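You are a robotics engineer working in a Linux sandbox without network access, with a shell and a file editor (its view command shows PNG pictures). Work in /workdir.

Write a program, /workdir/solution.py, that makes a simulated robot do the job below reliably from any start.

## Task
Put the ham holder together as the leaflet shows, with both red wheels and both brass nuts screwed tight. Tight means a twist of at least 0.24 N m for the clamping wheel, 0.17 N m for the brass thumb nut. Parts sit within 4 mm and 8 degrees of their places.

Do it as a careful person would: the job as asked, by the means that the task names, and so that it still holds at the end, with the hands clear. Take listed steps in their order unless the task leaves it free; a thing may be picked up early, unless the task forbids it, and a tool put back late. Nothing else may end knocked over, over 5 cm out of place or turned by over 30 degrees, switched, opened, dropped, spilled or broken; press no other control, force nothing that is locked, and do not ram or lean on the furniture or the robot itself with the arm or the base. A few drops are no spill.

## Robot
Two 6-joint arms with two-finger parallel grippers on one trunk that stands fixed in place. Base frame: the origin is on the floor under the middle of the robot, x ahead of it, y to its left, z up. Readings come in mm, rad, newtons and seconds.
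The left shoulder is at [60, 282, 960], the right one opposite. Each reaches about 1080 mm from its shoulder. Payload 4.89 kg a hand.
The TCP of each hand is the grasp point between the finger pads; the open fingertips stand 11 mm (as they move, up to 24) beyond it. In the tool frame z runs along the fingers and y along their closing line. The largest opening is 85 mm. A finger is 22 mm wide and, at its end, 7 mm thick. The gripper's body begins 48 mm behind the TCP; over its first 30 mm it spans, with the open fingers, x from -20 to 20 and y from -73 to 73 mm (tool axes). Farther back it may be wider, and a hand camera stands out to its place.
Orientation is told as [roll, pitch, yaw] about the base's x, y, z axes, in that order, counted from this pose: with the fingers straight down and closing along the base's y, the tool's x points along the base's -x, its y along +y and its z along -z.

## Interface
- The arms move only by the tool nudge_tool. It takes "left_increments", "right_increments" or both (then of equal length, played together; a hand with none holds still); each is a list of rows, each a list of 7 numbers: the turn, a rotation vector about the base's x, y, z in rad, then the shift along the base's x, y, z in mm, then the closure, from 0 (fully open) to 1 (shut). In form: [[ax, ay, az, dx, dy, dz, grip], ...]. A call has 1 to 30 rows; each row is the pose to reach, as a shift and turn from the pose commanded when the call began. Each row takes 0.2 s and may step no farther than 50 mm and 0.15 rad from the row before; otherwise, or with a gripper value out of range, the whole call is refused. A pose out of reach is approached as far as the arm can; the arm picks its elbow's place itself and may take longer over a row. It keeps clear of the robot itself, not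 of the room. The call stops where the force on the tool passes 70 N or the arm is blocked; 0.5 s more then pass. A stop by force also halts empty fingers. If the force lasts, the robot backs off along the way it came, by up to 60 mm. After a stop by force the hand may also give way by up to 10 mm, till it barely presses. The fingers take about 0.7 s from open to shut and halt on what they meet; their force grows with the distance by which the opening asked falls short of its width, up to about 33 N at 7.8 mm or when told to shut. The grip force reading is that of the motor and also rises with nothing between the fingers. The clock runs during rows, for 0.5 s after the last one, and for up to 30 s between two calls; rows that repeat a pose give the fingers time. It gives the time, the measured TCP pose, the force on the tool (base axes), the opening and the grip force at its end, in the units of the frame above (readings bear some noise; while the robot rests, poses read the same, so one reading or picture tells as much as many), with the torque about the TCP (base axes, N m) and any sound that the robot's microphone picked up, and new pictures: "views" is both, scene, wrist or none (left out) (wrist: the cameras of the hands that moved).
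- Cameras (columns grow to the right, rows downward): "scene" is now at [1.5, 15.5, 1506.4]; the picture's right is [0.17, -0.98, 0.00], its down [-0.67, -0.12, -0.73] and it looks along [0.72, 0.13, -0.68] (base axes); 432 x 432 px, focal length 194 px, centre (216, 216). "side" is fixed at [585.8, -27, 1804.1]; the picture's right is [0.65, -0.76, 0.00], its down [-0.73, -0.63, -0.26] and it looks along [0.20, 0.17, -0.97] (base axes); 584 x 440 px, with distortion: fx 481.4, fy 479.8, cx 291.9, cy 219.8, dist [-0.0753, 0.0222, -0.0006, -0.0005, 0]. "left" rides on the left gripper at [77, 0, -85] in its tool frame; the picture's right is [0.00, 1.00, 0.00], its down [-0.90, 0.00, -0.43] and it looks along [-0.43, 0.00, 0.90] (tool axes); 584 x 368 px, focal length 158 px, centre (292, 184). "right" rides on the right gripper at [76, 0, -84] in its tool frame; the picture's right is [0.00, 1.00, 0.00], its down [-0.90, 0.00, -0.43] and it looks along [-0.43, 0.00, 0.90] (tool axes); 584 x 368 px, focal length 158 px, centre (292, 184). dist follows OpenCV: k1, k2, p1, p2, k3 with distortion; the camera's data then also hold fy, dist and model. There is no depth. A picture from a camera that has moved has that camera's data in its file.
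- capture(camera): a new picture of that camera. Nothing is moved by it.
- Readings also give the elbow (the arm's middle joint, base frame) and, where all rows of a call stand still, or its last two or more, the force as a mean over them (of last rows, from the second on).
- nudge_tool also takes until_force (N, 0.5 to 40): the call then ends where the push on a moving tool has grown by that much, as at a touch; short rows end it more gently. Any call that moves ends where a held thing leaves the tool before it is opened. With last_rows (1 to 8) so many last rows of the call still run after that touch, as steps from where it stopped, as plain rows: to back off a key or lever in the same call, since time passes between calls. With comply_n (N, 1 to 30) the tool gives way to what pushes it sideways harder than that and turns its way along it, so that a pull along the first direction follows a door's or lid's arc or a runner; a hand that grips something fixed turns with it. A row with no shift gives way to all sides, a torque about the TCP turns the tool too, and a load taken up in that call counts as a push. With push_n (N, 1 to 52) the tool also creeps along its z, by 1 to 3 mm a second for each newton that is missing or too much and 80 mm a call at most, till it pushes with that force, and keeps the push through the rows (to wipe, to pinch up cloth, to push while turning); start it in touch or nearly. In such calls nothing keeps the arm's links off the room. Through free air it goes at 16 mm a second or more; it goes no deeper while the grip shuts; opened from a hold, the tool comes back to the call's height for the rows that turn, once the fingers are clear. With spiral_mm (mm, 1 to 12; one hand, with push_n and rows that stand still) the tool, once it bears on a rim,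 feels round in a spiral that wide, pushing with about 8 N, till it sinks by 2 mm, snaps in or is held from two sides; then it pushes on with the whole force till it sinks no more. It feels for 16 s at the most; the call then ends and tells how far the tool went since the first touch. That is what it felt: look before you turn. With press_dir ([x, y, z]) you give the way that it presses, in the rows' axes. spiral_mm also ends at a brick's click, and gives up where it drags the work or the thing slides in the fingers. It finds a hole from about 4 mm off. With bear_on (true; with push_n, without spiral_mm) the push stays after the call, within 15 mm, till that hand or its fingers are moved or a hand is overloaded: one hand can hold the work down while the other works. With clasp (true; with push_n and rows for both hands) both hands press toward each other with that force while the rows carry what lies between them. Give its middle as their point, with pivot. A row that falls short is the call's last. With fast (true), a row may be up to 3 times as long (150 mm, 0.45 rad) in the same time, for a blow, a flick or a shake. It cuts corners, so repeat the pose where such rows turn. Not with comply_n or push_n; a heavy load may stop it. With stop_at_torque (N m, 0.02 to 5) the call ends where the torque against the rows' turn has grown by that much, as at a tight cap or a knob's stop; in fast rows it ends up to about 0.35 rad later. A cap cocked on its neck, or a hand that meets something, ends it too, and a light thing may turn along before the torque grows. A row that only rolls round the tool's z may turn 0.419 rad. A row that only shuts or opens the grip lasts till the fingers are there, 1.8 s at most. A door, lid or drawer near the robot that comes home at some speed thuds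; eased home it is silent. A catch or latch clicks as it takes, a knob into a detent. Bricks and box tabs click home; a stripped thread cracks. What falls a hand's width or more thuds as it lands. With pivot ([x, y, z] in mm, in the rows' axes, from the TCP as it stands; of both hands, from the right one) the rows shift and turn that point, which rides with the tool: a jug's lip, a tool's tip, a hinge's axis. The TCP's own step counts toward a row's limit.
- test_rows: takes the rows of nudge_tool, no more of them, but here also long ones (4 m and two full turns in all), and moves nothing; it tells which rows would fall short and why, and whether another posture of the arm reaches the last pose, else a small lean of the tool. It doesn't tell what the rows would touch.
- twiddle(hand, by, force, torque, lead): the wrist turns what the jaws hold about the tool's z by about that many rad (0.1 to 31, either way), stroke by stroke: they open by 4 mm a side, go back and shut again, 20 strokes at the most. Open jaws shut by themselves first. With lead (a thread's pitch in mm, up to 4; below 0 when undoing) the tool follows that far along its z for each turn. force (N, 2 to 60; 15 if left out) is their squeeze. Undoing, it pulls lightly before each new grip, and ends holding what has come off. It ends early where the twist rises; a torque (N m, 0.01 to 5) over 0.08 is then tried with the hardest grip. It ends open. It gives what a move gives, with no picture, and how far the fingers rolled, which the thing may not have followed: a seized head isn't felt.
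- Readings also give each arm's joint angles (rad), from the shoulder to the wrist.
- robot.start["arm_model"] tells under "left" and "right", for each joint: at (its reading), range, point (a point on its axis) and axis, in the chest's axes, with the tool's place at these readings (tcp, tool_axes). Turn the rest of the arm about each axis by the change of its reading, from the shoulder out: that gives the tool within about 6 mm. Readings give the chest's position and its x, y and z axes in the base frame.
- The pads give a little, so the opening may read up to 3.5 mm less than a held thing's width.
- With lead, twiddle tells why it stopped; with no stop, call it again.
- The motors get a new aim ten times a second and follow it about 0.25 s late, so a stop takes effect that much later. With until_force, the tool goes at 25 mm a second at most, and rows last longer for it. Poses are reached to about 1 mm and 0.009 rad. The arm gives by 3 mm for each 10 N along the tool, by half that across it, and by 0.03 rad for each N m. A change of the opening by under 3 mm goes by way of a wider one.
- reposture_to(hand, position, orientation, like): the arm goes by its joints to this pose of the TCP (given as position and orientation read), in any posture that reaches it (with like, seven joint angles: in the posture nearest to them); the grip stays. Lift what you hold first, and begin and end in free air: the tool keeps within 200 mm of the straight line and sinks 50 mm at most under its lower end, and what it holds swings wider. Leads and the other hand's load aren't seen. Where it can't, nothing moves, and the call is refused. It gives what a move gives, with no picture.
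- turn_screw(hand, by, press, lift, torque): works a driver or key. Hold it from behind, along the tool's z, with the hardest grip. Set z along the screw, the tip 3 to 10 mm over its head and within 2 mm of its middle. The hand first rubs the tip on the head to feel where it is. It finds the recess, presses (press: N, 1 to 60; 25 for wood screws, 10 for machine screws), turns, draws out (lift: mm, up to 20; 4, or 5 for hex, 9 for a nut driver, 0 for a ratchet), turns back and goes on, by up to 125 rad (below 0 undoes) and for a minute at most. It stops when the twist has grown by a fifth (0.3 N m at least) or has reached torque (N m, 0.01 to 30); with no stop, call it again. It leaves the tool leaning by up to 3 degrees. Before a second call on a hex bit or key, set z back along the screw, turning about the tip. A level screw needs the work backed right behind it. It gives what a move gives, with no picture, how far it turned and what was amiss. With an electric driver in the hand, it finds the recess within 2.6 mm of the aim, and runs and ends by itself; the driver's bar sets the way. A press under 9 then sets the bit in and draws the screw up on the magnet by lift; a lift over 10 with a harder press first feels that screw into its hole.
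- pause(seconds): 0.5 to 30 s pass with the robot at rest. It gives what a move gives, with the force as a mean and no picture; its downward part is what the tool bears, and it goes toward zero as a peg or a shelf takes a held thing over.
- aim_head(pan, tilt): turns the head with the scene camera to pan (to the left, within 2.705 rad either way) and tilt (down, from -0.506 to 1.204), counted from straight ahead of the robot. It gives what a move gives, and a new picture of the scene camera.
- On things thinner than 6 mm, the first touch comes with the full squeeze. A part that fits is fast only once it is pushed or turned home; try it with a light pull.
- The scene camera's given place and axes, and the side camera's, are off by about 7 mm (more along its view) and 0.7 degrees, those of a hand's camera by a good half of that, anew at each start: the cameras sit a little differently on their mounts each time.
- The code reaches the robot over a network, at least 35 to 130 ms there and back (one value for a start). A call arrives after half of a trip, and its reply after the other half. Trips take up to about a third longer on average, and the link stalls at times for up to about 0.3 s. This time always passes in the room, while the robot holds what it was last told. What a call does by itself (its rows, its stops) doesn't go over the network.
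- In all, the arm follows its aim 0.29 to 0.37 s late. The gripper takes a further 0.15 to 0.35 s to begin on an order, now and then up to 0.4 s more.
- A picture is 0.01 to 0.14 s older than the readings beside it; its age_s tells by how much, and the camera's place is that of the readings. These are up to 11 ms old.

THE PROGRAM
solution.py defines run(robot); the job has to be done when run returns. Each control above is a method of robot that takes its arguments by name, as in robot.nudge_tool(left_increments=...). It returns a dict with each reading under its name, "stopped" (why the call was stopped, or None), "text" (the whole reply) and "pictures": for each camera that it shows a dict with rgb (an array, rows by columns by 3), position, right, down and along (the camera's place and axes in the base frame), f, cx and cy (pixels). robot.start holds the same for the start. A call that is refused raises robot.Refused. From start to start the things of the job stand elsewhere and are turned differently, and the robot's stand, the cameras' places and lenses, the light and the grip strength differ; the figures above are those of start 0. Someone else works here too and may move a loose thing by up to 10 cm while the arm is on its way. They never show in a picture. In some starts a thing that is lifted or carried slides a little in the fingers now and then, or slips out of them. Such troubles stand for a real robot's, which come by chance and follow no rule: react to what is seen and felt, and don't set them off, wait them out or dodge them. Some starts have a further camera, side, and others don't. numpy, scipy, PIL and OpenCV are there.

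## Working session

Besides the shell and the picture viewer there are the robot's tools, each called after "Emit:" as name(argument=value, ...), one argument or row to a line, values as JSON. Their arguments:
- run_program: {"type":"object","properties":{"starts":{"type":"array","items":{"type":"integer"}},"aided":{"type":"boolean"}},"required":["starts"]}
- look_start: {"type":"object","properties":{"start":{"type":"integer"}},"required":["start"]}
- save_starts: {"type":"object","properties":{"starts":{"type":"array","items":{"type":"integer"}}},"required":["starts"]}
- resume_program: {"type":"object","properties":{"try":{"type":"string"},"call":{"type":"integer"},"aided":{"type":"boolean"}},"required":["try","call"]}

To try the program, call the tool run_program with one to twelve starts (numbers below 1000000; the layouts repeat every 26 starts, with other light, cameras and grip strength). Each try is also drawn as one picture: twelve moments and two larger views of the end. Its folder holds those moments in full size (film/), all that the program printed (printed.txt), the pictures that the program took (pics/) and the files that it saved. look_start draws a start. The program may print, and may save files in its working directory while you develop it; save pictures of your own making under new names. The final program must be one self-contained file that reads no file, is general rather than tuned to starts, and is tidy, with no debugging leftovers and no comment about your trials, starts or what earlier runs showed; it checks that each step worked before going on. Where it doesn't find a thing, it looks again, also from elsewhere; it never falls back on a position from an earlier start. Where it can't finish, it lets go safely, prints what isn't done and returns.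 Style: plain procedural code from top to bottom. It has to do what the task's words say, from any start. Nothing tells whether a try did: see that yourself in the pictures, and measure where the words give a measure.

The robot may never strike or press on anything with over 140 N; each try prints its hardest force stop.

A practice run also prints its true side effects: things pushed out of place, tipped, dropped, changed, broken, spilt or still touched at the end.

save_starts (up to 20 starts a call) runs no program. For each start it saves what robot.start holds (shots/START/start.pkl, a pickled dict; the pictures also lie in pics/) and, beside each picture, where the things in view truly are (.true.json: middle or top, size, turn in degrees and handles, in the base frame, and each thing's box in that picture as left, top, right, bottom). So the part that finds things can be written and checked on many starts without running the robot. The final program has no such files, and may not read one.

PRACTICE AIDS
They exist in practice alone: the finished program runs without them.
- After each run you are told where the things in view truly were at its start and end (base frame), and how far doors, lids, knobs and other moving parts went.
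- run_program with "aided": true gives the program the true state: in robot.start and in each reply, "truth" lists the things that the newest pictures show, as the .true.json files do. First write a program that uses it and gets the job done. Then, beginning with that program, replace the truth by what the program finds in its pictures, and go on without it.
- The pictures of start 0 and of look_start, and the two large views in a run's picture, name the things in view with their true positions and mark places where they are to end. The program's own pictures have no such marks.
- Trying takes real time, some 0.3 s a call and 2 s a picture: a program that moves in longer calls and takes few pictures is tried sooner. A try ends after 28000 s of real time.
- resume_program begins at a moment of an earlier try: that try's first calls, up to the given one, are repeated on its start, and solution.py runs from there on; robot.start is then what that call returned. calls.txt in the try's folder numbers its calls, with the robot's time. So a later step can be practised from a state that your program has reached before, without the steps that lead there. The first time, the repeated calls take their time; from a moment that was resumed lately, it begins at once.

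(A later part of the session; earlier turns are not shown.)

```bash
cd /workdir; cat src/e_grasps.py
```

```text
# ---------------------------------------------------------------- ways to hold the parts

def grasp(x, y, z, yaw, width, tilt=0.0, twist=0.0, lean=0.0, slack=9.0, back=45.0, cost=0.0):
    """A grasp with the fingertips at (x, y, z) of a part, closing across yaw.

    tilt turns the hand about its closing line and lean about the line across that. With twist the
    hand comes in askew and the part swings round as the fingers shut. slack is the room left on
    either side of the part and back the distance from which the hand goes in.
    """
    hold = flat(x, y, z + 11 * np.sin(abs(tilt)), yaw) @ pose(turn=(lean, tilt, 0)) \
        @ flat(0, 0, tip_reach(width))
    take = flat(x, y, 0, twist) @ flat(-x, -y, 0) @ hold
    opening = FULL_GAP if twist else width + 2 * slack
    return dict(hold=hold, take=take, width=width, opening=opening, twist=twist, back=flat(0, 0, back),
                cost=cost + 12 * abs(tilt) + 60 * abs(twist))


def both_ways(x, y, z, yaw, width, tilts=(0,), **more):
    return [grasp(x, y, z, yaw + turn, width, np.radians(tilt), **more) for turn in (0, np.pi) for tilt in tilts]


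def all_round(z, width, tilts=(0,), **more):
    return [g for yaw in np.arange(12) * np.pi / 12 for g in both_ways(0, 0, z, yaw, width, tilts, **more)]


TILTS = (0, -15, 15, -30, 30, 45)
DISH_GRASPS = [grasp(59.8 * np.cos(a), 59.8 * np.sin(a), 8, a + side * ACROSS, 4, lean=side * 0.49, slack=4.5, back=35)
               for a in np.arange(18) * np.pi / 9 for side in (1, -1)]

# For putting a part in its place:
FITTING_GRASPS = {
    "dish": DISH_GRASPS,
    "cradle": both_ways(0, 0, -0.3, ACROSS, 40, slack=7, back=35),
    "wheel": all_round(5, 34, slack=7, back=35),
    "nut": all_round(5, 24.2, slack=7, back=32),
    "dowel": all_round(19, 12, back=32),
    "post": [grasp(-5, 0, 80, np.pi, 40, back=50), grasp(-5, 0, 80, 0, 40, back=50, cost=2)],
    "arm": [grasp(8, 0, 3, np.pi, 40), grasp(8, 0, 3, 0, 40, cost=2)],
    "saddle": both_ways(0, 0, 2.5, ACROSS, 28),
    "bar": both_ways(0, 0, 7, ACROSS, 28, back=35),
}

# For moving it to another spot on the table:
SHIFTING_GRASPS = {
    "dish": DISH_GRASPS,
    "cradle": both_ways(0, 0, -0.3, ACROSS, 40, slack=7, back=35)
    + [g for y in (-38, 38) for g in both_ways(0, y, 0.5, ACROSS, 40, TILTS, back=55, cost=15)],
    "wheel": all_round(4, 34, (0, 20, 40), slack=6),
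    "nut": all_round(3, 24.2, (0, 20, 40), slack=6),
    "dowel": all_round(19, 12, (0, 20, 40)),
    "post": both_ways(0, 0, 86, 0, 40, TILTS, back=55)
    + [grasp(end * 22, 0, 50, (1 - end) * ACROSS, 40, tilt, twist, back=60, cost=10)
       for end in (1, -1) for tilt in (0.8, 1.0) for twist in np.arange(-9, 10) * 0.11],
    "arm": both_ways(-17, 0, 3, 0, 40, TILTS) + both_ways(15, 0, 3, 0, 40, TILTS, cost=8)
    + [g for y in (-36, 36) for g in both_ways(-50, y, 3, ACROSS, 32, TILTS, back=70, cost=8)],
    "saddle": [g for y in (-45, 0, 45) for g in both_ways(0, y, 2.5, ACROSS, 28, TILTS, cost=abs(y) / 5)],
    "bar": both_ways(0, 0, 5, ACROSS, 28, TILTS)
    + [g for y in (-30, 30) for g in both_ways(0, y, 2, ACROSS, 28, TILTS, cost=8)],
}


# ---------------------------------------------------------------- the leaflet's steps

def step(name, on, place, entry, rests=0.0, pitch=None, torque=None):
    """The part name goes to a place on the part on.

    entry is the height over that place at which it meets its first pin. A threaded part rests
    on its thread at about the height rests, and is then screwed down to torque.
    """
    return dict(name=name, on=on, place=flat(*place), entry=entry, rests=rests, pitch=pitch, torque=torque)


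WHEEL, NUT = dict(rests=7.5, pitch=1.25, torque=0.24), dict(rests=6.0, pitch=1.0, torque=0.17)
STEPS = [
    step("dish", "board", (BOSS_X, 0, 24), 21),
    step("cradle", "board", (BOSS_X, 0, 27), 18),
    step("wheel 1", "board", (BOSS_X, 0, 31), 14, **WHEEL),
    step("post", "board", (POST_X, 0, 24), 145),
    step("dowel", "post", (-HOLE_X, 0, 94), 16),
    step("arm", "board", (POST_X, 0, 134), 35),
    step("wheel 2", "board", (POST_X + HOLE_X, 0, 154), 15, **WHEEL),
    step("saddle", "arm", (ARM_STUD_X, 0, 20), 44),
    step("bar", "arm", (ARM_STUD_X, 0, 46), 18),
    step("nut 1", "arm", (ARM_STUD_X, -ARM_STUD_Y, 51), 13, **NUT),
    step("nut 2", "arm", (ARM_STUD_X, ARM_STUD_Y, 51), 13, **NUT),
]


def place_of(job):
    return things[job["on"]]["T"] @ job["place"]


def goal_of(own):
    """The place of a part that is being fitted, with the turn chosen for it."""
    return place_of(own["job"]) @ flat(0, 0, 0, own["turn"])


# ---------------------------------------------------------------- choosing grasps and places

def grasp_room(hand, H, chosen, cloud):
    """The room for the hand at a grasp and on its way in; below 0 if it is out of reach."""
    back = H @ chosen["back"]
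    if spare_reach(hand, H) < 0 or spare_reach(hand, back) < 0:
        return -1.0
    least = 30.0
    for T, gap in ((H, chosen["opening"]), (H, chosen["width"]), (back, chosen["opening"])):
        least = min(least, room(hand, T, gap, cloud)) if least > 0 else least
    return least


def usable_grasps(hand, own, T, grasps, cloud):
    """The grasps that a hand can take of a part at T, with their costs, the best first."""
    model = SHAPES[own["kind"]]
    itself, found = moved(T, model["cloud"]), []
    for chosen in grasps:
        H = T @ chosen["take"]
        tries = sum(other is chosen and abs(then - T).max() < 6 for other, then in own["tried"])
        around = grasp_room(hand, H, chosen, cloud) if tries < 2 else -1
        if around > 2.5 and (model["hollow"] or distance_to(H, hand_model(round(chosen["opening"])), itself) > 2):
            ease = min(around, 12) + min(spare_reach(hand, H), 20) / 4
            found.append((chosen["cost"] + 15 * tries + abs(yaw_of(H)) - ease, chosen))
    return sorted(found, key=lambda f: f[0])


def plan_fitting(own, T, job):
    """The best grasp of a part at T for putting it in its place and its turn there, or None."""
    if pitch_of(T):
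        return None
    cloud, goal = obstacles(own), place_of(job)
    turns = np.arange(0, 2 * np.pi - 0.1, max(SHAPES[own["kind"]]["period"], np.pi / 6))
    plans = []
    for cost, chosen in usable_grasps("left", own, T, FITTING_GRASPS[own["kind"]], cloud)[:6]:
        for turn in turns:
            H = goal @ flat(0, 0, 0, turn) @ chosen["hold"]
            spare = spare_reach("left", raised(H, job["entry"] + 8))
            around = grasp_room("left", H, chosen, cloud) if spare > 0 else -1
            if around > 1:
                plans.append((cost + abs(yaw_of(H)) - min(around, 6) - min(spare, 20) / 4, chosen, turn))
    return min(plans, key=lambda p: p[0])[1:] if plans else None


def free_places(own, rest):
    """Poses on the table with room for a part that lies as rest does, the best first.

    With each come its cost and the left hand's lack of reach there.
    """
    space, model = free_space(own), SHAPES[own["kind"]]
    spots = MAP[::6, ::6][space[::6, ::6] > 25]
    lack = np.maximum(0, 15 - spare_upright(spots[:, 0], spots[:, 1], state["table"] + model["height"] + 70))
    places = []
    for turn in np.arange(-6, 6) * np.pi / 6:
        T = flat(0, 0, 0, heading_of(own["T"]) + turn) @ rest
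        outline = moved(T, model["cloud"][::len(model["cloud"]) // 150 + 1])
        around = at_map(space, spots[:, None] + outline).min(1)
        cost = 0.5 * lack + 0.03 * length((spots - own["T"][:3, 3])[:, :2]) + 2 * abs(turn) \
            - 0.5 * np.minimum(around, 45)
        places += [(cost[k], lack[k], pose(spots[k]) @ T) for k in np.flatnonzero((around > 14) & (lack < 150))]
    return sorted(places, key=lambda p: p[0])


@lru_cache(maxsize=None)
def righting_grasps(kind, pitch):
    """Slanted grasps of a toppled part, from which the hand can swing it up by a quarter turn."""
    rest, width = toppled(kind, pitch), FITTING_GRASPS[kind][0]["width"]
    z = max(0.3, moved(rest, [0, 0, SHAPES[kind]["height"] / 2])[2] - state["table"] - 9)
    frame = inv(rest) @ flat(0, 0, state["table"])
    along = (rest[0, 2] * (SHAPES[kind]["height"] * share) for share in (0.1, 0.3))
    return [dict(g, hold=frame @ g["hold"], take=frame @ g["take"])
            for x in along for g in both_ways(x, 0, z, 0, width, (-30, -35, 55, 60), slack=7, back=40)]


def plan_shift(own, job):
    """The hand, grasp and place that best bring a part nearer to standing where it can be taken for fitting."""
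    pitch = pitch_of(own["T"])
    grasps = righting_grasps(own["kind"], pitch) if pitch else SHIFTING_GRASPS[own["kind"]]
    rest = toppled(own["kind"], pitch - ACROSS * np.sign(pitch))
    cloud, places = obstacles(own), free_places(own, rest)
    best, suits = (np.inf, None), {}
    for hand in HANDS:
        usable = usable_grasps(hand, own, own["T"], grasps, cloud)
        for cost, chosen in [u for u in usable if tilt_of(rest @ u[1]["hold"]) < 1.1][:8]:
            for k, (place_cost, lack, T) in enumerate(places):
                if cost + place_cost >= best[0] or len(suits) > 40:
                    break
                if grasp_room(hand, T @ chosen["hold"], chosen, cloud) > 6:
                    if not lack and k not in suits:
                        suits[k] = pitch_of(T) or plan_fitting(own, T, job) is not None
                    if lack or suits[k]:
                        best = (cost + place_cost, (hand, chosen, T))
    if best[1] is None:
        raise Trouble("neither hand can get at it")
    return best[1]


def plan_put_down(own):
    """The best place on the table for a part that a hand holds."""
    cloud = obstacles()
    for _, _, T in free_places(own, toppled(own["kind"], pitch_of(own["T"]))):
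        if grasp_room(own["hand"], T @ inv(own["in_hand"]), own["grasp"], cloud) > 6:
            return T
    raise Trouble("there is no room to set it down")


# ---------------------------------------------------------------- choosing where the board goes

STUD_TO_MIDDLE, FOOT_SPREAD = 125.0, 170.0      # from the boss to the centre of friction, and the spread of that
HIGH_POINTS = np.array([(135, 0, 290), (165, 0, 215), (90, -60, 250), (90, 60, 250)])      # of the TCP, on the board


def trailed(slide, shift):
    """Where the board (x and y of its boss, yaw) comes as its boss is drawn by shift: it swings in behind."""
    yaw = slide[..., 2]
    swing = (np.sin(yaw) * shift[..., 0] - np.cos(yaw) * shift[..., 1]) * STUD_TO_MIDDLE
    return slide + np.concatenate([shift, swing[..., None] / (FOOT_SPREAD ** 2 + STUD_TO_MIDDLE ** 2)], -1)


def on_slid_board(slide, points):
    x, y, yaw = np.moveaxis(slide, -1, 0)[..., None]
    u, v = points[:, 0] - BOSS_X, points[:, 1]
    return np.stack([x + u * np.cos(yaw) - v * np.sin(yaw), y + u * np.sin(yaw) + v * np.cos(yaw)], -1)


def slide_of(board):
    return np.array([*moved(board["T"], [BOSS_X, 0, 0])[:2], yaw_of(board["T"])])


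def spare_over_board(slide):
    """The least reach that the left arm has to spare for the work on the board's far end."""
    x, y = np.moveaxis(on_slid_board(slide, HIGH_POINTS), -1, 0)
    return spare_upright(x, y, state["table"] + HIGH_POINTS[:, 2]).min(-1)


def plan_slide():
    """The first leg of the best way of two legs to draw the board into reach; None if it may as well stay."""
    start, space = slide_of(things["board"]), free_space(*assembly())
    sides = np.linspace(-1, 1, 25)
    outline = np.array([(200 * a, 75 * b) for s in sides for a, b in ((s, 1), (s, -1), (1, s), (-1, s))])
    legs = np.array(list(product(np.arange(-120, 31, 15.0), np.arange(-50, 226, 25.0))))
    ways = np.array([(a, b) for a in legs for b in legs if a.any() or not b.any()])
    slide, tightest = np.tile(start, (len(ways), 1)), np.full(len(ways), 99.0)
    at_start = at_map(space, on_slid_board(start, outline))
    for leg in np.repeat([0, 1], 8):
        slide = trailed(slide, ways[:, leg] / 8)
        around = at_map(space, on_slid_board(slide, outline))
        tightest = np.minimum(tightest, (around - np.minimum(at_start - 3, 14)).min(1))
    cost = 0.04 * length(ways).sum(1) - np.minimum(spare_over_board(slide), 12) - 0.25 * np.minimum(around.min(1), 45) \
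        - 4 * np.minimum(tightest, 0) + 100 * np.maximum(0, abs(slide[:, 2] - start[2]) - 0.3)
    stay = cost[~ways.any((1, 2))][0]
    return ways[cost.argmin(), 0] if cost.min() < stay - 4 else None
```

```bash
cd /workdir; cat src/f_steps.py
```

```text
# ---------------------------------------------------------------- taking and putting down

IN_FINGERS = (3, 0.3, 3, 0.003, 0.1, 0.005)      # freedom of a held part, in the hand's frame
STEADY = (1, 0.3, 1e-3, 1e-5, 1e-5, 0.002)       # the same, if it has neither sunk nor swung


def confirm(own, view):
    """Fit a loose part to a close view, and make sure that it is about where it was."""
    before = own["T"]
    quality = fit([own], [view], freedom_of(own))
    trace("  seen", quality, (own["T"] - before)[:3, 3], colour_share(own, [view]))
    if quality < 0.5 or length((own["T"] - before)[:3, 3]) > 8:
        own["T"] = before
        raise Trouble("it is not where it was")
    if own["kind"] == "post":
        seen = own["T"]
        own["T"] = seen @ flat(0, 0, 0, np.pi)
        other = fit([own], [view], spans=(1.5,))
        trace("  flipped", other)
        if other > quality + 0.03:
            raise Trouble("its holes lie the other way round")
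        own["T"] = seen
    review([view])


def reach_round(hand, own, chosen):
    """Bring the open fingers round a part, where a last look shows it to be; returns the hand's goal."""
    own["tried"].append((chosen, own["T"]))
    travel(hand, own["T"] @ chosen["take"] @ chosen["back"], chosen["opening"])
    confirm(own, look(hand))
    goal = own["T"] @ chosen["take"]
    if room(hand, goal, chosen["opening"], obstacles(own)) < 0:
        raise Trouble("something is in the way of the fingers")
    home_in(hand, goal @ chosen["back"], 1.2)
    if move(hand, goal, step=8, until_force=5):
        raise Trouble("the fingers met something")
    home_in(hand, goal, 0.7)
    return goal


def draw_nearer(hand, own, chosen):
    """Hook a finger behind a part that lies too far off and askew to be gripped, and draw it round."""
    goal, cloud = reach_round(hand, own, chosen), obstacles(own)
    pull = unit(goal[:3, 1] * (1, 1, 0)) * np.sign(goal[:3, 1] @ (SHOULDER[hand] - goal[:3, 3]))
    far = next((d for d in (70, 50) if room(hand, pose(d * pull) @ goal, FULL_GAP, cloud) > 5), 30)
    move(hand, pose(far * pull) @ goal, step=4, until_force=8)
    eased = pose(-6 * pull) @ hand_pose(hand)
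    move(hand, eased, eased @ chosen["back"], step=8, until_force=8)
    own["astray"] = True


def take(hand, own, chosen):
    """Grasp a part, and find how it sits in the fingers."""
    goal = reach_round(hand, own, chosen)
    gap = set_opening(hand, 0)
    here = hand_pose(hand)
    trace("  gap", gap, reading(hand, "grip_force"), reading(hand, "ft_force"))
    if not -3.5 < gap - chosen["width"] < 3:
        raise Trouble("the fingers did not get it")
    slide = (inv(here) @ goal)[0, 3] * (not chosen["twist"])
    own["T"] = before = slid(own["T"], here @ flat(slide, 0, 0) @ inv(chosen["hold"]))
    quality = fit([own], [look(hand)], freedom_of(own), spans=(6, 4, 2.5, 1.5) if chosen["twist"] else (3, 2, 1.5))
    trace("  in fingers", quality, (own["T"] - before)[:3, 3], np.degrees(yaw_of(own["T"] @ inv(before))))
    if quality < 0.45:
        raise Trouble("it does not sit in the fingers as it should")
    own.update(hand=hand, in_hand=inv(here) @ own["T"], gap=gap, grasp=chosen, quality=quality, taken_at=own["T"])


def check_hold(own, view):
    """Find how a part sits in the fingers now; returns whether it could be made out."""
    before, here = own["T"], hand_pose(own["hand"])
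    corners = SHAPES[own["kind"]]["corners"]
    steady_quality = fit([own], [view], STEADY, flat(*here[:3, 3], yaw_of(here)), spans=(2.5, 1.5))
    steady, own["T"] = own["T"], before
    quality = fit([own], [view], IN_FINGERS, here, spans=(4, 2.5, 1.5, 1.5))
    if max(quality, steady_quality) < 0.8 * own["quality"]:
        fits = [(quality + 0.05, own["T"])]
        for x, z, swing in product((-5, 0, 5), (0, -7, -14), (-0.2, 0, 0.2)):
            own["T"] = here @ pose((x, 0, z), (0, swing, 0)) @ inv(here) @ before
            fits.append((fit([own], [view], IN_FINGERS, here, spans=(6, 4, 2.5, 1.5)), own["T"]))
        quality, own["T"] = best_of(fits)
    apart = length(moved(own["T"], corners) - moved(steady, corners)).max()
    trace("  hold", steady_quality, (inv(here) @ steady @ inv(before) @ here)[:2, 3], "free", quality, apart, (inv(here) @ own["T"] @ inv(before) @ here)[:3, 3], np.degrees(turn_of(inv(here) @ own["T"] @ inv(before) @ here))[1], reading(own["hand"], "finger_gap"))
    if apart < 2.2 or quality < steady_quality + 0.1 or quality < min(0.85 * own["quality"], steady_quality + 0.22):
        own["T"] = steady
    own["in_hand"] = inv(here) @ own["T"]
    return max(quality, steady_quality) > 0.35


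def can_swing(own):
    """Whether a part is so long that a light touch at its end turns it in the fingers."""
    return SHAPES[own["kind"]]["radius"] > 25


def holding_at(own, T):
    """The pose of the hand that has the part it holds at T."""
    return T @ inv(own["in_hand"])


def let_go(own):
    """Open the fingers and draw them back; returns a view from there."""
    hand, own["hand"] = own["hand"], None
    set_opening(hand, own["grasp"]["opening"])
    move(hand, drawn_in(hand, hand_pose(hand) @ own["grasp"]["back"]), step=15)
    return look(hand)


def put_down(own, T):
    """Set a held part on the table."""
    hand = own["hand"]
    travel(hand, holding_at(own, raised(T, 20)))
    view = look(hand)
    check_hold(own, view)
    review([view])
    if distance_to(T, SHAPES[own["kind"]], obstacles()) < 3:
        raise Trouble("its spot on the table is taken")
    if not move(hand, holding_at(own, raised(T, 12)), holding_at(own, raised(T, 5)), step=4, until_force=4):
        move(hand, holding_at(own, raised(T, -4)), step=1.5, until_force=3)
    trace("  down", (own["T"] - T)[:3, 3])
    own["T"] = slid(T, own["T"])
    confirm(own, let_go(own))


# ---------------------------------------------------------------- seating a part on its pins

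def refit_assembly(view, about):
    """Bring the assembly into line with a view, above all near the pose about."""
    T0 = things["board"]["T"]  # dev
    for play, spans in ((0.5, (3, 2, 1.5)), (5, (9, 6, 4, 2.5, 1.5))):
        quality = fit(assembly(), [view], (play, play, 1e-3, 1e-5, 1e-5, 0.006 * play), pose(about[:3, 3]), spans, 60)
        trace("  assembly", quality, (things["board"]["T"] @ inv(T0) @ about - about)[:3, 3], np.degrees(yaw_of(things["board"]["T"] @ inv(T0))))
        if quality > 0.52:
            return
    if quality < 0.42:
        things["board"]["astray"] = True
        raise Trouble("the board is not where it was")


def height_of(own, job):
    """How high the higher of a part's holes stands over its place."""
    return moved(own["T"], HOLES.get(own["kind"], [(0, 0, 0)]))[:, 2].max() - place_of(job)[2, 3]


def on_pins(own, job):
    return length((own["T"] - place_of(job))[:2, 3]) < 12 and -4 < height_of(own, job) < job["entry"] + 1


def aside(line, k, radius):
    """The k-th in a row of poses that are strewn evenly round the pose line."""
    return line @ flat(radius * np.cos(2.4 * k), radius * np.sin(2.4 * k), 0, 0.006 * np.sin(1.5 * k))


def lower(own, job, height, force, give=(0, 0, 0)):
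    """Lower a part gently to a height over its place, or till it meets something; returns whether it did.

    give is a shift and a turn on the level to be made on the way.
    """
    here = hand_pose("left")
    start = flat(*(here[:3, 3] + (give[0], give[1], 0)), give[2]) @ pose(-here[:3, 3]) @ here
    stopped = move("left", start, raised(start, height - height_of(own, job)), step=1.2, until_force=force)
    trace("  lower", bool(stopped), height_of(own, job), (inv(goal_of(own)) @ own["T"])[:2, 3], np.degrees(turn_of(inv(goal_of(own)) @ own["T"])), reading("left", "ft_force"))
    return bool(stopped)


def sight_pins(own, job):
    """From above its pins, find how a part sits in the fingers and where the pins are."""
    travel("left", holding_at(own, raised(goal_of(own), job["entry"] + 18)))
    own["weighs"], view = felt("left"), look("left")
    if not check_hold(own, view):
        raise Trouble("it cannot be made out in the fingers")
    refit_assembly(view, raised(place_of(job), job["entry"]))
    if job["on"] != "board":
        fit([things[job["on"]]], [view], PLAY, spans=(2.5, 1.5))
    H = holding_at(own, goal_of(own))
    shift = own["in_hand"] @ own["grasp"]["hold"]
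    if tilt_of(shift) > 0.2 or shift[2, 3] < -8 or room("left", H, own["gap"], obstacles()) < -1.5 \
            or min(spare_reach("left", raised(H, h)) for h in (0, job["entry"] + 3)) < -3:
        raise Trouble("it has shifted too far in the fingers")


def enter(own, job):
    """Bring a held part over its pins and set it down here and there till they go into its holes."""
    for k in range(18):
        if k % 6 == 0:
            sight_pins(own, job)
        line = aside(goal_of(own), k, 0.6 * np.sqrt(k % 6) + 0.03 * k)
        home_in("left", holding_at(own, raised(line, job["entry"] + 2.5)))
        met = lower(own, job, job["entry"] - 4.5, 3)
        if can_swing(own):
            check_hold(own, look("left"))
        if height_of(own, job) < job["entry"] - (3.2 if met else 2):
            return
        move("left", raised(hand_pose("left"), job["entry"] + 4 - own["T"][2, 3] + place_of(job)[2, 3]), step=3)
    raise Trouble("it does not go over its pin")


def work_loose(own, job, line, stalls):
    """Free a caught edge: by turns, circle the part under a light press, or ease it up and level it a little aside."""
    line = raised(line, height_of(own, job))
    if stalls % 2 and tilt_of(own["T"]) < 0.025:
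        circle = [pose(step) @ line for step in ring(0.9, -1.2, n=10)]
        move("left", *(holding_at(own, T) for T in (*circle, line)), step=3)
    else:
        move("left", raised(hand_pose("left"), 2.5), holding_at(own, raised(aside(line, stalls, 0.7), 3)), step=2)


def slide_down(own, job):
    """Lower a part along its pins till it bears, giving way to their push."""
    line, stalls, deepest = slid(goal_of(own), own["T"]), 0, height_of(own, job)
    while stalls < 16:
        height, push = height_of(own, job), felt("left") - own["weighs"]
        give = np.clip(push[[0, 1, 5]] * (0.12, 0.12, 0.02), (-1, -1, -0.01), (1, 1, 0.01))
        force = 3.5 + 0.03 * (job["entry"] - height) + 0.15 * stalls
        met = lower(own, job, max(height - 30, job["rests"] - 4), force, give)
        if can_swing(own) and (met or height < 34):
            check_hold(own, look("left"))
        height = height_of(own, job)
        if height - job["rests"] < min(1.2 + 0.5 * stalls, 3.5):
            return
        if height < deepest - 3:
            stalls, deepest = 0, height
        line = flat(*(line + own["T"])[:2, 3] / 2, line[2, 3], yaw_of(goal_of(own)))
        if met or tilt_of(own["T"]) > 0.025:
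            stalls += 1
            work_loose(own, job, line, stalls)
    raise Trouble("it sticks on its pin")


# ---------------------------------------------------------------- screwing

ROLL_LIMIT, ROLL_STEP = 2.85, 0.41


def wrist_roll():
    return reading("left", "joint angles")[-1]


def roll(by, sink=0.0, rate=ROLL_STEP, **options):
    """Set the fingers, then turn the left hand about its axis; by is counted anticlockwise from above."""
    n, axis, grip = int(abs(by) / rate) + 1, hand_pose("left")[:3, 2], state["grip"]["left"]
    rows = [[*(axis * by * k / n).tolist(), 0.0, 0.0, float(-sink * k / n), grip] for k in range(n + 1)]
    return command("nudge_tool", left_increments=rows, **options)["stopped"]


def twist_home(job):
    """Turn on in small steps from where a stroke met resistance; returns the twist once it is ample, else None.

    The pads slip over the knurl's ridges and pass on their full torque only as they meet a flat, so a
    weak grip is asked for less with each ridge. The thread is so stiff that the least turn back undoes it.
    """
    slipped = 0
    while wrist_roll() > -ROLL_LIMIT - 0.15:
        roll(-0.03)
        wanted = job["torque"] * max(1.2, 1.7 - 0.012 * slipped)
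        twists = [reading("left", "torque")[2]]
        while len(twists) < 3 and np.mean(twists) > 0.9 * wanted:
            twists.append(felt("left")[5])
        trace("  twist", np.array(twists), wanted, wrist_roll(), reading("left", "finger_gap"))
        if np.mean(twists) > wanted:
            return np.mean(twists)
        slipped += twists[0] > 0.5 * job["torque"]
    return None


def screw_down(own, job):
    """Turn a wheel or nut down its thread, stroke by stroke, till it is tight; returns a view from above it."""
    chosen, lead = own["grasp"], job["pitch"] / (2 * np.pi)
    own.update(hand=None, to_turn=own["to_turn"] or job["rests"] / lead)
    for _ in range(14):
        state["grip"]["left"] = 1 - chosen["opening"] / FULL_GAP
        roll(ROLL_LIMIT - wrist_roll())
        here = hand_pose("left")
        error = moved(place_of(job), [0, 0, max(0, own["to_turn"] * lead) + chosen["hold"][2, 3]]) - here[:3, 3]
        lean = turn_of(flat(0, 0, 0, yaw_of(here)) @ inv(here))
        command("nudge_tool", left_increments=[[*lean.tolist(), *error.tolist(), state["grip"]["left"]]])
        state["grip"]["left"], before = 1.0, wrist_roll()
        last = own["to_turn"] < 2.5
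        by = 2.8 if last else min(ROLL_LIMIT + before, own["to_turn"] - 1)
        stopped = roll(-by, min(by, max(0, own["to_turn"])) * lead, 0.1 if last else ROLL_STEP, stop_at_torque=0.14)
        trace("  stroke", own["to_turn"] - before + wrist_roll(), bool(stopped), error, reading("left", "ft_force"), reading("left", "torque"), reading("left", "finger_gap"))
        if abs(reading("left", "finger_gap") - chosen["width"]) > 3.5:
            raise Trouble("it has gone from its thread")
        own["to_turn"] -= before - wrist_roll()
        own["twist"] = twist_home(job) if stopped else None
        if own["twist"]:
            break
    else:
        raise Trouble("it does not come tight")
    set_opening("left", chosen["opening"])
    move("left", drawn_in("left", hand_pose("left") @ chosen["back"]), step=15)
    roll(-wrist_roll())
    return look("left")


# ---------------------------------------------------------------- sliding the board

def carry_along(before):
    """Move what is fitted to the board as the board has moved from the pose before."""
    board = things["board"]
    for own in assembly():
        if own is not board:
            own["T"] = board["T"] @ inv(before) @ own["T"]


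def slide_board():
    """Draw the board by the stud on its boss to where the left hand reaches all of it."""
    board, hold = things["board"], grasp(BOSS_X, 0, 33.5, ACROSS, 8, slack=8, back=35)
    holding = False
    for _ in range(10):
        leg = plan_slide()
        if leg is None:
            break
        if not holding:
            travel("left", board["T"] @ hold["hold"] @ hold["back"], hold["opening"])
            refit_assembly(look("left"), board["T"] @ flat(BOSS_X, 0, STUD_TOP))
            if move("left", board["T"] @ hold["hold"], step=8, until_force=5):
                raise Trouble("the fingers met something")
            home_in("left", board["T"] @ hold["hold"], 1.2)
            holding = 4 < set_opening("left", 0) < 11
            if not holding:
                raise Trouble("the fingers did not get the board's stud")
        leg = leg * min(1, 90 / length(leg))
        before, slide = board["T"], slide_of(board)
        for _ in range(8):
            slide = trailed(slide, leg / 8)
        T = flat(*slide[:2], before[2, 3], slide[2]) @ flat(-BOSS_X, 0, 0)
        stopped = move("left", T @ hold["hold"], step=12)
        board["T"] = pose((hand_pose("left") - T @ hold["hold"])[:3, 3] * (1, 1, 0)) @ T
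        carry_along(before)
        before, view = board["T"], look("left")
        quality = fit([board], [view], (2, 2, 1e-3, 1e-5, 1e-5, 0.1), before @ flat(BOSS_X, 0, 0), (10, 8, 6, 4, 2.5, 1.5))
        carry_along(before)
        trace("  slid", leg, stopped, quality, slide_of(board)[:2] - slide[:2], np.degrees(slide_of(board)[2] - slide[2]), reading("left", "ft_force"), reading("left", "finger_gap"), spare_over_board(slide_of(board)))
        if stopped or quality < 0.5:
            board["astray"] = True
            raise Trouble("the board did not follow")
        review([view])
    if holding:
        set_opening("left", hold["opening"])
        move("left", hand_pose("left") @ hold["back"], step=15)
        refit_assembly(look("left"), board["T"] @ flat(BOSS_X, 0, STUD_TOP))
```

```bash
cd /workdir; cat src/g_run.py; cat sm.py; cat show.py
```

```text
# ---------------------------------------------------------------- looking round

SEARCH_ORDER = ("board", "dish", "holder", "arm", "post", "saddle", "cradle", "bar", "wheel 1", "wheel 2",
                "nut 1", "nut 2")
# Hand, x, y, yaw, roll and pitch. The slanted views tell the table's height from the cameras'.
LOOKOUTS = (("right", 760, -260, -0.8, -0.3, 0), ("right", 940, -130, 0, 0, -0.4), ("right", 780, -20, 0.9, 0.3, 0),
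            ("left", 780, 120, -0.9, -0.3, 0), ("left", 930, 220, 0, 0, -0.4), ("left", 700, 300, 0.3, 0, 0.2),
            ("left", 930, 500, 0, 0, -0.4), ("left", 780, 620, 0.9, 0.3, 0))


def view_from(hand, H):
    """A view from the pose H, or from above it if there is no room."""
    park("right" if hand == "left" else "left")
    H = drawn_in(hand, H)
    while room(hand, H, FULL_GAP, obstacles()) < 25 and H[2, 3] < state["table"] + 330:
        H = drawn_in(hand, raised(H, 15) @ flat(-6, 0, 0))
    travel(hand, H, FULL_GAP)
    felt(hand)
    return look(hand)


def views_all_over():
    return [view_from(hand, pose((x, y, NOMINAL_TABLE + 220), (roll, pitch, 0)) @ flat(0, 0, 0, yaw))
            for hand, x, y, yaw, roll, pitch in LOOKOUTS]


def views_over(point):
    """Two views from above a point of the table, by the nearer hand."""
    return [view_from("left" if point[1] > 0 else "right",
                      pose((point[0], point[1] + 45 * side, state["table"] + 190), (0, -0.2, 0))
                      @ flat(0, 0, 0, 0.6 * side)) for side in (1, -1)]


def survey():
    """Look over the whole table, find all parts and calibrate the hand cameras on them."""
    views = views_all_over()
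    map_the_table(views)
    for name in SEARCH_ORDER:
        own = thing(name.split()[0], np.eye(4))
        own["T"] = candidates(own, views, flat(0, 0, state["table"]), 1)[0][1]
        things[name] = own
    calibrate(views, (8, 6, 4, 2.5, 1.5))
    for name in SEARCH_ORDER:
        quality, things[name]["T"] = locate(things[name], views, [flat(0, 0, state["table"])])
        things[name]["astray"] = quality < FOUND
        trace(name, quality, things[name]["T"][:2, 3])
    map_the_table(views)
    map_the_leaflet(views)
    things["dowel"] = thing("dowel", raised(things["holder"]["T"], DOWEL_IN_HOLDER))
    for yaw in (2.2, 0, -2.2):
        H = flat(*things["holder"]["T"][:2, 3], state["table"] + 105, yaw) @ pose((40, 0, 0), (0, -0.2, 0))
        if room("left", H, FULL_GAP, obstacles()) > 25:
            views.append(view_from("left", H))
    calibrate(views, (4, 2.5, 1.5, 1.5))
    things["dowel"]["T"] = raised(things["holder"]["T"], DOWEL_IN_HOLDER)
    things["board"]["fitted"] = True
    trace("calibrated", state["table"], state["correction"]["left"][:3, 3], np.degrees(turn_of(state["correction"]["left"])))


def find_again(own):
    """Look for a thing round where it was, then all over the table."""
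    for views in (lambda: views_over(own["T"][:3, 3]), views_all_over):
        own["astray"] = True
        review(views())
        if not own["astray"]:
            return
    raise Trouble(f"the {own['kind']} is nowhere to be seen")


# ---------------------------------------------------------------- the job

def bring_within_reach(own, job):
    """Move a part on the table till the left hand can take it for fitting; returns that grasp and its turn."""
    for _ in range(5):
        plan = plan_fitting(own, own["T"], job)
        if plan:
            park("right")
            return plan
        hand, chosen, T = plan_shift(own, job)
        trace(" shift", hand, own["T"][:2, 3], T[:2, 3], np.degrees([tilt_of(chosen["take"]), chosen["twist"]]))
        park("right" if hand == "left" else "left")
        if abs(chosen["twist"]) > 0.35:
            draw_nearer(hand, own, chosen)
            find_again(own)
        else:
            take(hand, own, chosen)
            put_down(own, T)
    raise Trouble("it cannot be brought within reach")


def inspect_rod():
    rod = things["board"]["T"] @ flat(POST_X, 0, ROD_TOP)
    park("right")
    travel("left", drawn_in("left", rod @ flat(-5, 0, 45, np.pi)))
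    felt("left")
    refit_assembly(look("left"), rod)


def fit_part(job):
    """Fetch a part, or take it again if it is on its pins, put it in its place and see that it is there."""
    own = things[job["name"]]
    if "job" in own and on_pins(own, job):
        park("right")
        take("left", own, own["fitting_grasp"])
    else:
        chosen, turn = bring_within_reach(own, job)
        take("left", own, chosen)
        own.update(job=job, turn=turn, fitting_grasp=chosen, to_turn=None)
        enter(own, job)
    slide_down(own, job)
    view = screw_down(own, job) if job["pitch"] else let_go(own)
    own["T"] = goal_of(own)
    refit_assembly(view, own["T"])
    goal = own["T"] = goal_of(own)
    quality = fit([own], [view], freedom_of(own), spans=(4, 2.5, 1.5, 1.5))
    trace("  placed", quality, (own["T"] - goal)[:3, 3], np.degrees(yaw_of(own["T"] @ inv(goal))), colour_share(own, [view]))
    if quality < 0.35 or length((own["T"] - goal)[:3, 3]) > 3.5 or abs(yaw_of(own["T"] @ inv(goal))) > 0.12:
        raise Trouble("it is not in its place")
    own["fitted"] = True


def free_the_hands(job):
    """Set down what a hand still holds, open the fingers and lift them clear."""
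    for hand in HANDS:
        own = load_of(hand)
        if own and on_pins(own, job):
            move(hand, drawn_in(hand, raised(hand_pose(hand), job["entry"] + 8 - height_of(own, job))),
                 step=2, until_force=12)
        if own and (on_pins(own, job) or length((own["T"] - own["taken_at"])[:3, 3]) < 3):
            let_go(own)
        elif own:
            put_down(own, plan_put_down(own))
        elif reading(hand, "position")[2] < state["table"] + 260:
            if state["grip"][hand] == 1:
                set_opening(hand, reading(hand, "finger_gap") + 12)
            move(hand, drawn_in(hand, hand_pose(hand) @ flat(0, 0, 40)), step=8, until_force=10)


def do_step(job):
    """Work at a step of the leaflet till it is done; after a trouble, free the hands and look again."""
    own, troubled = things[job["name"]], False
    for _ in range(8):
        trace(job["name"])
        try:
            if troubled:
                free_the_hands(job)
                own["astray"] = True
            for other in things.values():
                if other["astray"]:
                    find_again(other)
            if job["name"] == "wheel 1":
                slide_board()
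            if job["name"] == "post":
                inspect_rod()
            return fit_part(job)
        except Trouble as trouble:
            print(f"{job['name']}: {trouble}")
            trace(f"TROUBLE {job['name']}: {trouble}")
            troubled = True
    raise Trouble(f"the {job['name']} could not be fitted")


def begin(robot):
    state.update(robot=robot, readings=dict(robot.start), grip={hand: 0.0 for hand in HANDS}, blue={},
                 table=NOMINAL_TABLE, correction={hand: np.eye(4) for hand in HANDS}, leaflet=np.zeros((0, 3)))
    state["mount"] = {hand: inv(hand_pose(hand)) @ camera_pose(robot.start["pictures"][hand]) for hand in HANDS}
    things.clear()
"""summary of a run: sm.py 034 [-v]"""
import sys,glob,re
for f in sorted(glob.glob(f'runs/{sys.argv[1]}_*/trace.txt'),key=lambda f:int(f.split('start')[1].split('/')[0])):
    cur=None;out=[];tr=[];last=''
    for l in open(f):
        m=re.match(r'\[\d+ t=\d+ r=\d+\] (\S+( \d)?)$',l.strip())
        if m: cur=m.group(1);out.append('|'+cur.replace(' ','')[:3]+cur[-1]*cur[-1].isdigit())
        m=re.search(r'  lower (\w+) (\S+)',l)
        if m and m.group(1)=='True': out.append(str(round(float(m.group(2)))))
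        if ' shift ' in l: out.append('sh')
        if 'TROUBLE' in l: out.append('TR');tr.append(l.strip()[:110])
        if 'SOUND' in l or '70 N' in l or 'blocked' in l: tr.append(l.strip()[:130])
        if l.startswith('['): last=l.split(']')[0]
    print(f.split('/')[1],last+']',' '.join(out).replace(' |','|'))
    for t in tr[:8]: print('      ',t)
    print('      ',open(f.replace('trace','printed')).read().strip().split('\n')[-1][:150])
"""show.py run idx... : overlay of the state *after* fit (things at next capture not known) """
exec(open('dev.py').read())
def load_views(run):
    D,m=pickle.load(open(glob.glob('/workdir/runs/%03d_%s/views.pkl'%(int(run.split('s')[0]),'start'+run.split('s')[1] if 's' in run else '*'))[0],'rb'));state['mount']=m
    return D
def view_of(d,setup=True):
    if setup:
        things.clear();things.update(pickle.loads(d['things']));state['correction'],state['table']=pickle.loads(d['cal'])
    p=dict(d['pic'],rgb=cv2.imdecode(np.frombuffer(d['png'],np.uint8),-1))
    return make_view(d['cam'],p,d['gap'])
if __name__=='__main__':
    D=load_views(sys.argv[1]);ns=[int(a) for a in sys.argv[2:] if a.isdigit()];print([d['n'] for d in D])
    full='full' in sys.argv;ims=[]
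    for d in D:
        if d['n'] in ns:
            v=view_of(d);k=2 if full else 3
            im=overlay(v,k) if 'raw' not in sys.argv else cv2.resize(v['rgb'].astype(np.uint8)[...,::-1],None,fx=k,fy=k,interpolation=cv2.INTER_CUBIC)
            im=np.ascontiguousarray(im if full else im[100*k:310*k,192*k:392*k]);cv2.putText(im,str(d['n']),(5,25),0,.9,(255,255,255),2);ims.append(im)
    c=(2 if len(ims)>2 else 1) if full else 3
    while len(ims)%c and len(ims)>c: ims.append(ims[0]*0)
    im=np.vstack([np.hstack(ims[i:i+c]) for i in range(0,len(ims),c)])
    if im.shape[1]>1900: im=cv2.resize(im,None,fx=.75,fy=.75,interpolation=cv2.INTER_AREA)
    cv2.imwrite('v/a.png',im)
```

```bash
cd /workdir; cat hook.py xc.py dev.py; python3 sm.py 034; cat t17.py; cat t14.py
```

```text
# ================================================================ DEV ONLY
import sys, pickle, base64, zlib, time as _time
np.set_printoptions(suppress=True, precision=2, linewidth=170)
KIND={'ham holder board':'board','fat dish':'dish','ham cradle':'cradle','wooden post':'post','dowel':'dowel','cross arm':'arm','hoof saddle':'saddle','clamp bar':'bar','clamping wheel':'wheel','brass thumb nut':'nut','dowel holder':'holder'}
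DEV=dict(n=0,views=[],truth=None,t0=_time.time())
def true_things(tr):
    out={}
    for t in tr:
        if t['name'] not in KIND: continue
        k=KIND[t['name']];n=k
        if k in('wheel','nut'): n=k+('2' if k+'1' in out else '1')
        T=flat(*t['centre'][:2],t['foot_top_z'][0],np.radians(t['yaw']))
        if k=='arm':T=T@flat(10.5,0,0)
        out[n]=thing(k,T)
    return out
def trace(*words):
    print(f"[{DEV['n']} t={state['readings']['time_s']:.0f} r={_time.time()-DEV['t0']:.0f}]",*[round(float(w),2) if isinstance(w,(float,np.floating)) else w for w in words],file=TRACE,flush=True)
report=trace
LOG=open('calls.log','w');TRACE=open('trace.txt','w')
class Spy:
    def __init__(s,r): s.r=r; s.start=r.start; s.Refused=r.Refused
    def __getattr__(s,name):
        def f(**kw):
            DEV['n']+=1
            rep=getattr(s.r,name)(**kw)
            if rep.get('truth'): DEV['truth']=rep['truth']
            if name!='capture':
                h='right' if 'right_increments' in kw else 'left';rows=kw.get(h+'_increments',[[0]*7])
                LOG.write(f"{DEV['n']} {rep['time_s']:.1f} {name[:5]} {h[0]} n={len(rows)} {np.array(rows[-1])} {({k:v for k,v in kw.items() if 'increments' not in k})} -> {np.array(rep[h+'_position'])} {np.degrees(rep[h+'_orientation'])} F{np.array(rep[h+'_ft_force'])} T{np.array(rep[h+'_torque'])} gap {rep[h+'_finger_gap']} {rep[h+'_grip_force']} {(rep.get('stopped') or '')[:70]}\n");LOG.flush()
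            if name=='capture':
                c=kw['camera'];p=dict(rep['pictures'][c]);rgb=p.pop('rgb')
                DEV['views'].append(dict(n=DEV['n'],cam=c,pic=p,png=cv2.imencode('.png',rgb)[1].tobytes(),gap=state['readings'].get(c+'_finger_gap'),things=pickle.dumps(things),cal=pickle.dumps((state.get('correction'),state.get('table'))),truth=rep.get('truth')))
            elif (rep.get("stopped") and "as much as was asked" not in rep["stopped"] and "torque grew" not in rep["stopped"]) or name in('twiddle',) or "push_n" in kw:
                print('     >>',name,{k:v for k,v in kw.items() if 'increments' not in k},'|',(rep.get('stopped') or '').replace('the commanded pose now lies on the row\'s line, as far along as the tool got','')[:200],file=TRACE)
            if rep.get('sound'): print('     >> SOUND',DEV['n'],rep['sound'],file=TRACE)
            return rep
        return f
def checkpoint(tag):
    sys.stdout.flush()
    st={k:v for k,v in state.items() if k not in('robot','readings','views')}
    pickle.dump((st,things,DEV['n']),open(f'cp_{tag}.pkl','wb'));trace('CHECKPOINT',tag,DEV['n'])
def restore(robot,blob):
    st,th,n=pickle.loads(zlib.decompress(base64.b64decode(blob)));state.update(st);things.update(th);DEV['n']=n
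    state['robot']=Spy(robot);state['readings']=dict(robot.start)
    if 'left_position' not in robot.start: state['readings'].update(robot.pause(seconds=0.5));DEV['n']+=1
def dump():
    pickle.dump((DEV['views'],state['mount']),open('views.pkl','wb'))
"""offline helpers"""
import glob,pickle,time,json,sys
import numpy as np
np.set_printoptions(suppress=True,precision=2,linewidth=170)
exec(''.join(open(f).read() for f in sorted(glob.glob('/workdir/src/[a-y]_*.py'))))
KIND={'ham holder board':'board','fat dish':'dish','ham cradle':'cradle','wooden post':'post','dowel':'dowel','cross arm':'arm','hoof saddle':'saddle','clamp bar':'bar','clamping wheel':'wheel','brass thumb nut':'nut','dowel holder':'holder'}
def true_things(tr):
    out={}
    for t in tr:
        if t['name'] not in KIND: continue
        k=KIND[t['name']];n=k
        if k in('wheel','nut'): n=k+('2' if k+'1' in out else '1')
        T=flat(*t['centre'][:2],t['foot_top_z'][0],np.radians(t['yaw']))
        if k=='arm':T=T@flat(10.5,0,0)
        out[n]=thing(k,T)
    return out
def init_from_start(st):
    state['mount']={};state['correction']={h:np.eye(4) for h in HANDS};state['table']=740.
    for h in HANDS:
        T=pose(st[h+'_position']);T[:3,:3]=Rotation.from_euler('xyz',st[h+'_orientation']).as_matrix()
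        state['mount'][h]=inv(T)@camera_pose(st['pictures'][h])
def overlay(view,k=3,ts=None,fingers=False):
    im=cv2.resize(view['rgb'].clip(0,255).astype(np.uint8),None,fx=k,fy=k,interpolation=cv2.INTER_CUBIC)
    al=[t for t in things.values() if t['T'] is not None]
    for t in (ts or al):
        e,o=visible_edges(view,t,al)
        if len(e):
            for p,oo in zip(project(view,moved(t['T'],e[:,:3]))[0],o):
                cv2.circle(im,tuple(np.round((p+.5)*k-.5).astype(int)),1,(0,255,0) if oo else (0,255,255),-1)
    if fingers:
        for s in finger_solids(fingers):
            e=hull_edges(s,1.5);p,ok=project(view,moved(view['pose'],e[:,:3]))
            for q in p[ok]: cv2.circle(im,tuple(np.round((q+.5)*k-.5).astype(int)),1,(255,0,255),-1)
    return np.ascontiguousarray(im[...,::-1])

def start_truth(s):
    seen={}
    for f in glob.glob(f'/workdir/shots/{s}/pics/*.true.json'):
        for t in json.load(open(f))['things']: seen[(t['name'],tuple(t['centre']))]=t
    return list(seen.values())
def trace(*w): print(*w)
034_start3 [595 t=1056 r=1226] |dis|cra 0|whe1 8|pos sh 0|dow 0|arm sh 35 0|whe2 sh 7|sad 1|bar 8 0|nut1 6|nut2 6
       ALL DONE [np.float64(0.59), np.float64(0.38), np.float64(0.21), np.float64(0.22)]
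034_start7 [583 t=1031 r=1295] |dis -2|cra 3 0|whe1 14 14 10 8|pos sh 130 0|dow 14 0|arm 20 0|whe2 8|sad 0|bar 0|nut1 6|nut2 6
       ALL DONE [np.float64(0.42), np.float64(0.37), np.float64(0.24), np.float64(0.25)]
034_start9 [631 t=1070 r=1282] |dis 3 1|cra 0|whe1 8|pos sh sh TR|pos 0|dow 7 6 7 5 6 6 5 4 4 5 2|arm sh 35 20 0|whe2 14 8|sad 44 44 44 0|bar 14 0|nut1 6|nut2 6 TR|nut2 TR|nut2 -1
       [172 t=314 r=322] TROUBLE post: it is not where it was
       [571 t=996 r=1183] TROUBLE nut 2: it is not in its place
       [585 t=1015 r=1199] TROUBLE nut 2: it does not sit in the fingers as it should
       ALL DONE [np.float64(0.44), np.float64(0.38), np.float64(0.26), np.float64(0.27)]
034_start12 [1290 t=1736 r=2183] |dis -1|cra 0|whe1 8|pos sh TR|pos 0|dow 0|arm sh|whe2 14 14 14 15 8|sad 44 44 44 44 44 44 44 44 44 43 45 43 44 44 44 44 44 44 TR|sad 44 44 44 44 44 43 43 45 45 45 44 44 44 45 45 44 45 44 TR|sad 44 44 44 44 44 44 44 44 44 44 44 44 44 44 44 44 44 44 TR|sad 44 44 44 44 44 44 44 44 44 44 43 44 44 44 44 43 44 44 TR|sad 44 44 44 44 44 44 45 44 44 44 44 44 44 44 44 44 44 44 TR|sad sh 44 44 44 44 44 44 44 44 44 44 44 44 44 44 44 44 44 44 TR|sad sh 44 44 44 43 44 44 44 44 44 44 44 44 44 44 44 44 44 44 TR|sad sh 44 44 44 44 44 44 44 45 44 44 44 44 45 44 44 44 44 44 TR
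       [167 t=308 r=340] TROUBLE post: it has slipped out of the fingers
       [445 t=753 r=788] TROUBLE saddle: it does not go over its pin
       [567 t=888 r=968] TROUBLE saddle: it does not go over its pin
       [681 t=1025 r=1122] TROUBLE saddle: it does not go over its pin
       [794 t=1154 r=1271] TROUBLE saddle: it does not go over its pin
       [908 t=1288 r=1437] TROUBLE saddle: it does not go over its pin
       [1040 t=1438 r=1624] TROUBLE saddle: it does not go over its pin
       [1159 t=1584 r=1895] TROUBLE saddle: it does not go over its pin
       FAILED Trouble('the saddle could not be fitted')
034_start13 [627 t=1041 r=1303] |dis 1|cra 0|whe1 8|pos sh 140 130 0|dow 14 0|arm sh 21 0|whe2 7|sad 44 0|bar 0|nut1 6|nut2 6
       ALL DONE [np.float64(0.51), np.float64(0.43), np.float64(0.21), np.float64(0.21)]
034_start23 [114 t=193 r=230] |dis -1 5 4 4 4 4 4 4 4 4 4 4 4 4 4 4 TR|dis TR|dis TR|dis TR|dis TR|dis TR|dis TR|dis TR
       [113 t=190 r=222] TROUBLE dish: it sticks on its pin
       [114 t=193 r=226] TROUBLE dish: there is no room to set it down
       [114 t=193 r=227] TROUBLE dish: there is no room to set it down
       [114 t=193 r=227] TROUBLE dish: there is no room to set it down
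       [114 t=193 r=228] TROUBLE dish: there is no room to set it down
       [114 t=193 r=229] TROUBLE dish: there is no room to set it down
       [114 t=193 r=230] TROUBLE dish: there is no room to set it down
       [114 t=193 r=230] TROUBLE dish: there is no room to set it down
       FAILED Trouble('the dish could not be fitted')
import os
os.environ['OMP_NUM_THREADS']='1';os.environ['OPENBLAS_NUM_THREADS']='1'
exec(open('show.py').read().split("if __name__")[0])
import re
S=[]
for f in sorted(glob.glob('runs/03[24]_start*/trace.txt')):
    t=open(f).read();m=re.search(r'\] dowel\n\[(\d+) .*seen.*\n.*\n\[(\d+) .*\n\[(\d+) .*hold',t)
    if m:
        D,mt=pickle.load(open(f.replace('trace.txt','views.pkl'),'rb'));S.append((mt,[d for d in D if d['n'] in map(int,m.groups())]))
for r,cb,ct in ((6,.01,1),(6,1,1),(6,1.5,1.5),(6,2,2),(6,2,1),(5.9,1.2,1.2),(5.8,1.5,1.5)):
    SHAPES['dowel']=shape("wood",[np.vstack([ring(r-cb,0),ring(r,cb),ring(r,32-ct),ring(r-ct,32)])],period=ROUND,spacing=1.5)
    R=[]
    for mt,ds in S:
        state['mount']=mt
        v=view_of(ds[0]);o=things['dowel'];q0=fit([o],[v],freedom_of(o));T0=o['T']
        v=view_of(ds[1]);o=things['dowel'];q1=fit([o],[v],freedom_of(o),spans=(3,2,1.5));ih=inv(v['pose'])@o['T'];d01=(inv(v['pose'])@o['T']-inv(v['pose'])@T0)[0,3]
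        v=view_of(ds[2]);o=things['dowel'];o['T']=b=v['pose']@ih
        q2=fit([o],[v],(0.1,0.3,4,1e-5,1e-5,1e-3),v['pose'],spans=(4,2.5,1.5,1.5));z=(o['T']-b)[2,3];o['T']=b
        q3=fit([o],[v],IN_FINGERS,v['pose'],spans=(4,2.5,1.5,1.5))
        R.append((q0,q1,d01,q2,z,q3,np.degrees(turn_of(inv(b)@o['T'])@(inv(b)@v['pose'])[:3,1])))
    R=np.array(R);print(r,cb,ct,R.mean(0),R.std(0))
import os
os.environ['OMP_NUM_THREADS']='1';os.environ['OPENBLAS_NUM_THREADS']='1'
exec(open('show.py').read().split("if __name__")[0])
run,name=sys.argv[1:3];ns=[int(a) for a in sys.argv[3:]]
D=load_views(run);print([d['n'] for d in D])
st,th,n=pickle.load(open(glob.glob('runs/%03d_start%s/cp_0.pkl'%(int(run.split('s')[0]),run.split('s')[1]))[0],'rb'));state.update(st)
V=[view_of(d) for d in D if d['n'] in ns]
for t in things.values(): t.setdefault('tried',[])
own=things[name];own['tried']=[1];t0=time.time()
search(own,V);print(time.time()-t0,own['astray'])
cv2.imwrite('v/a.png',np.vstack([overlay(v,2) for v in V[:2]]))
```

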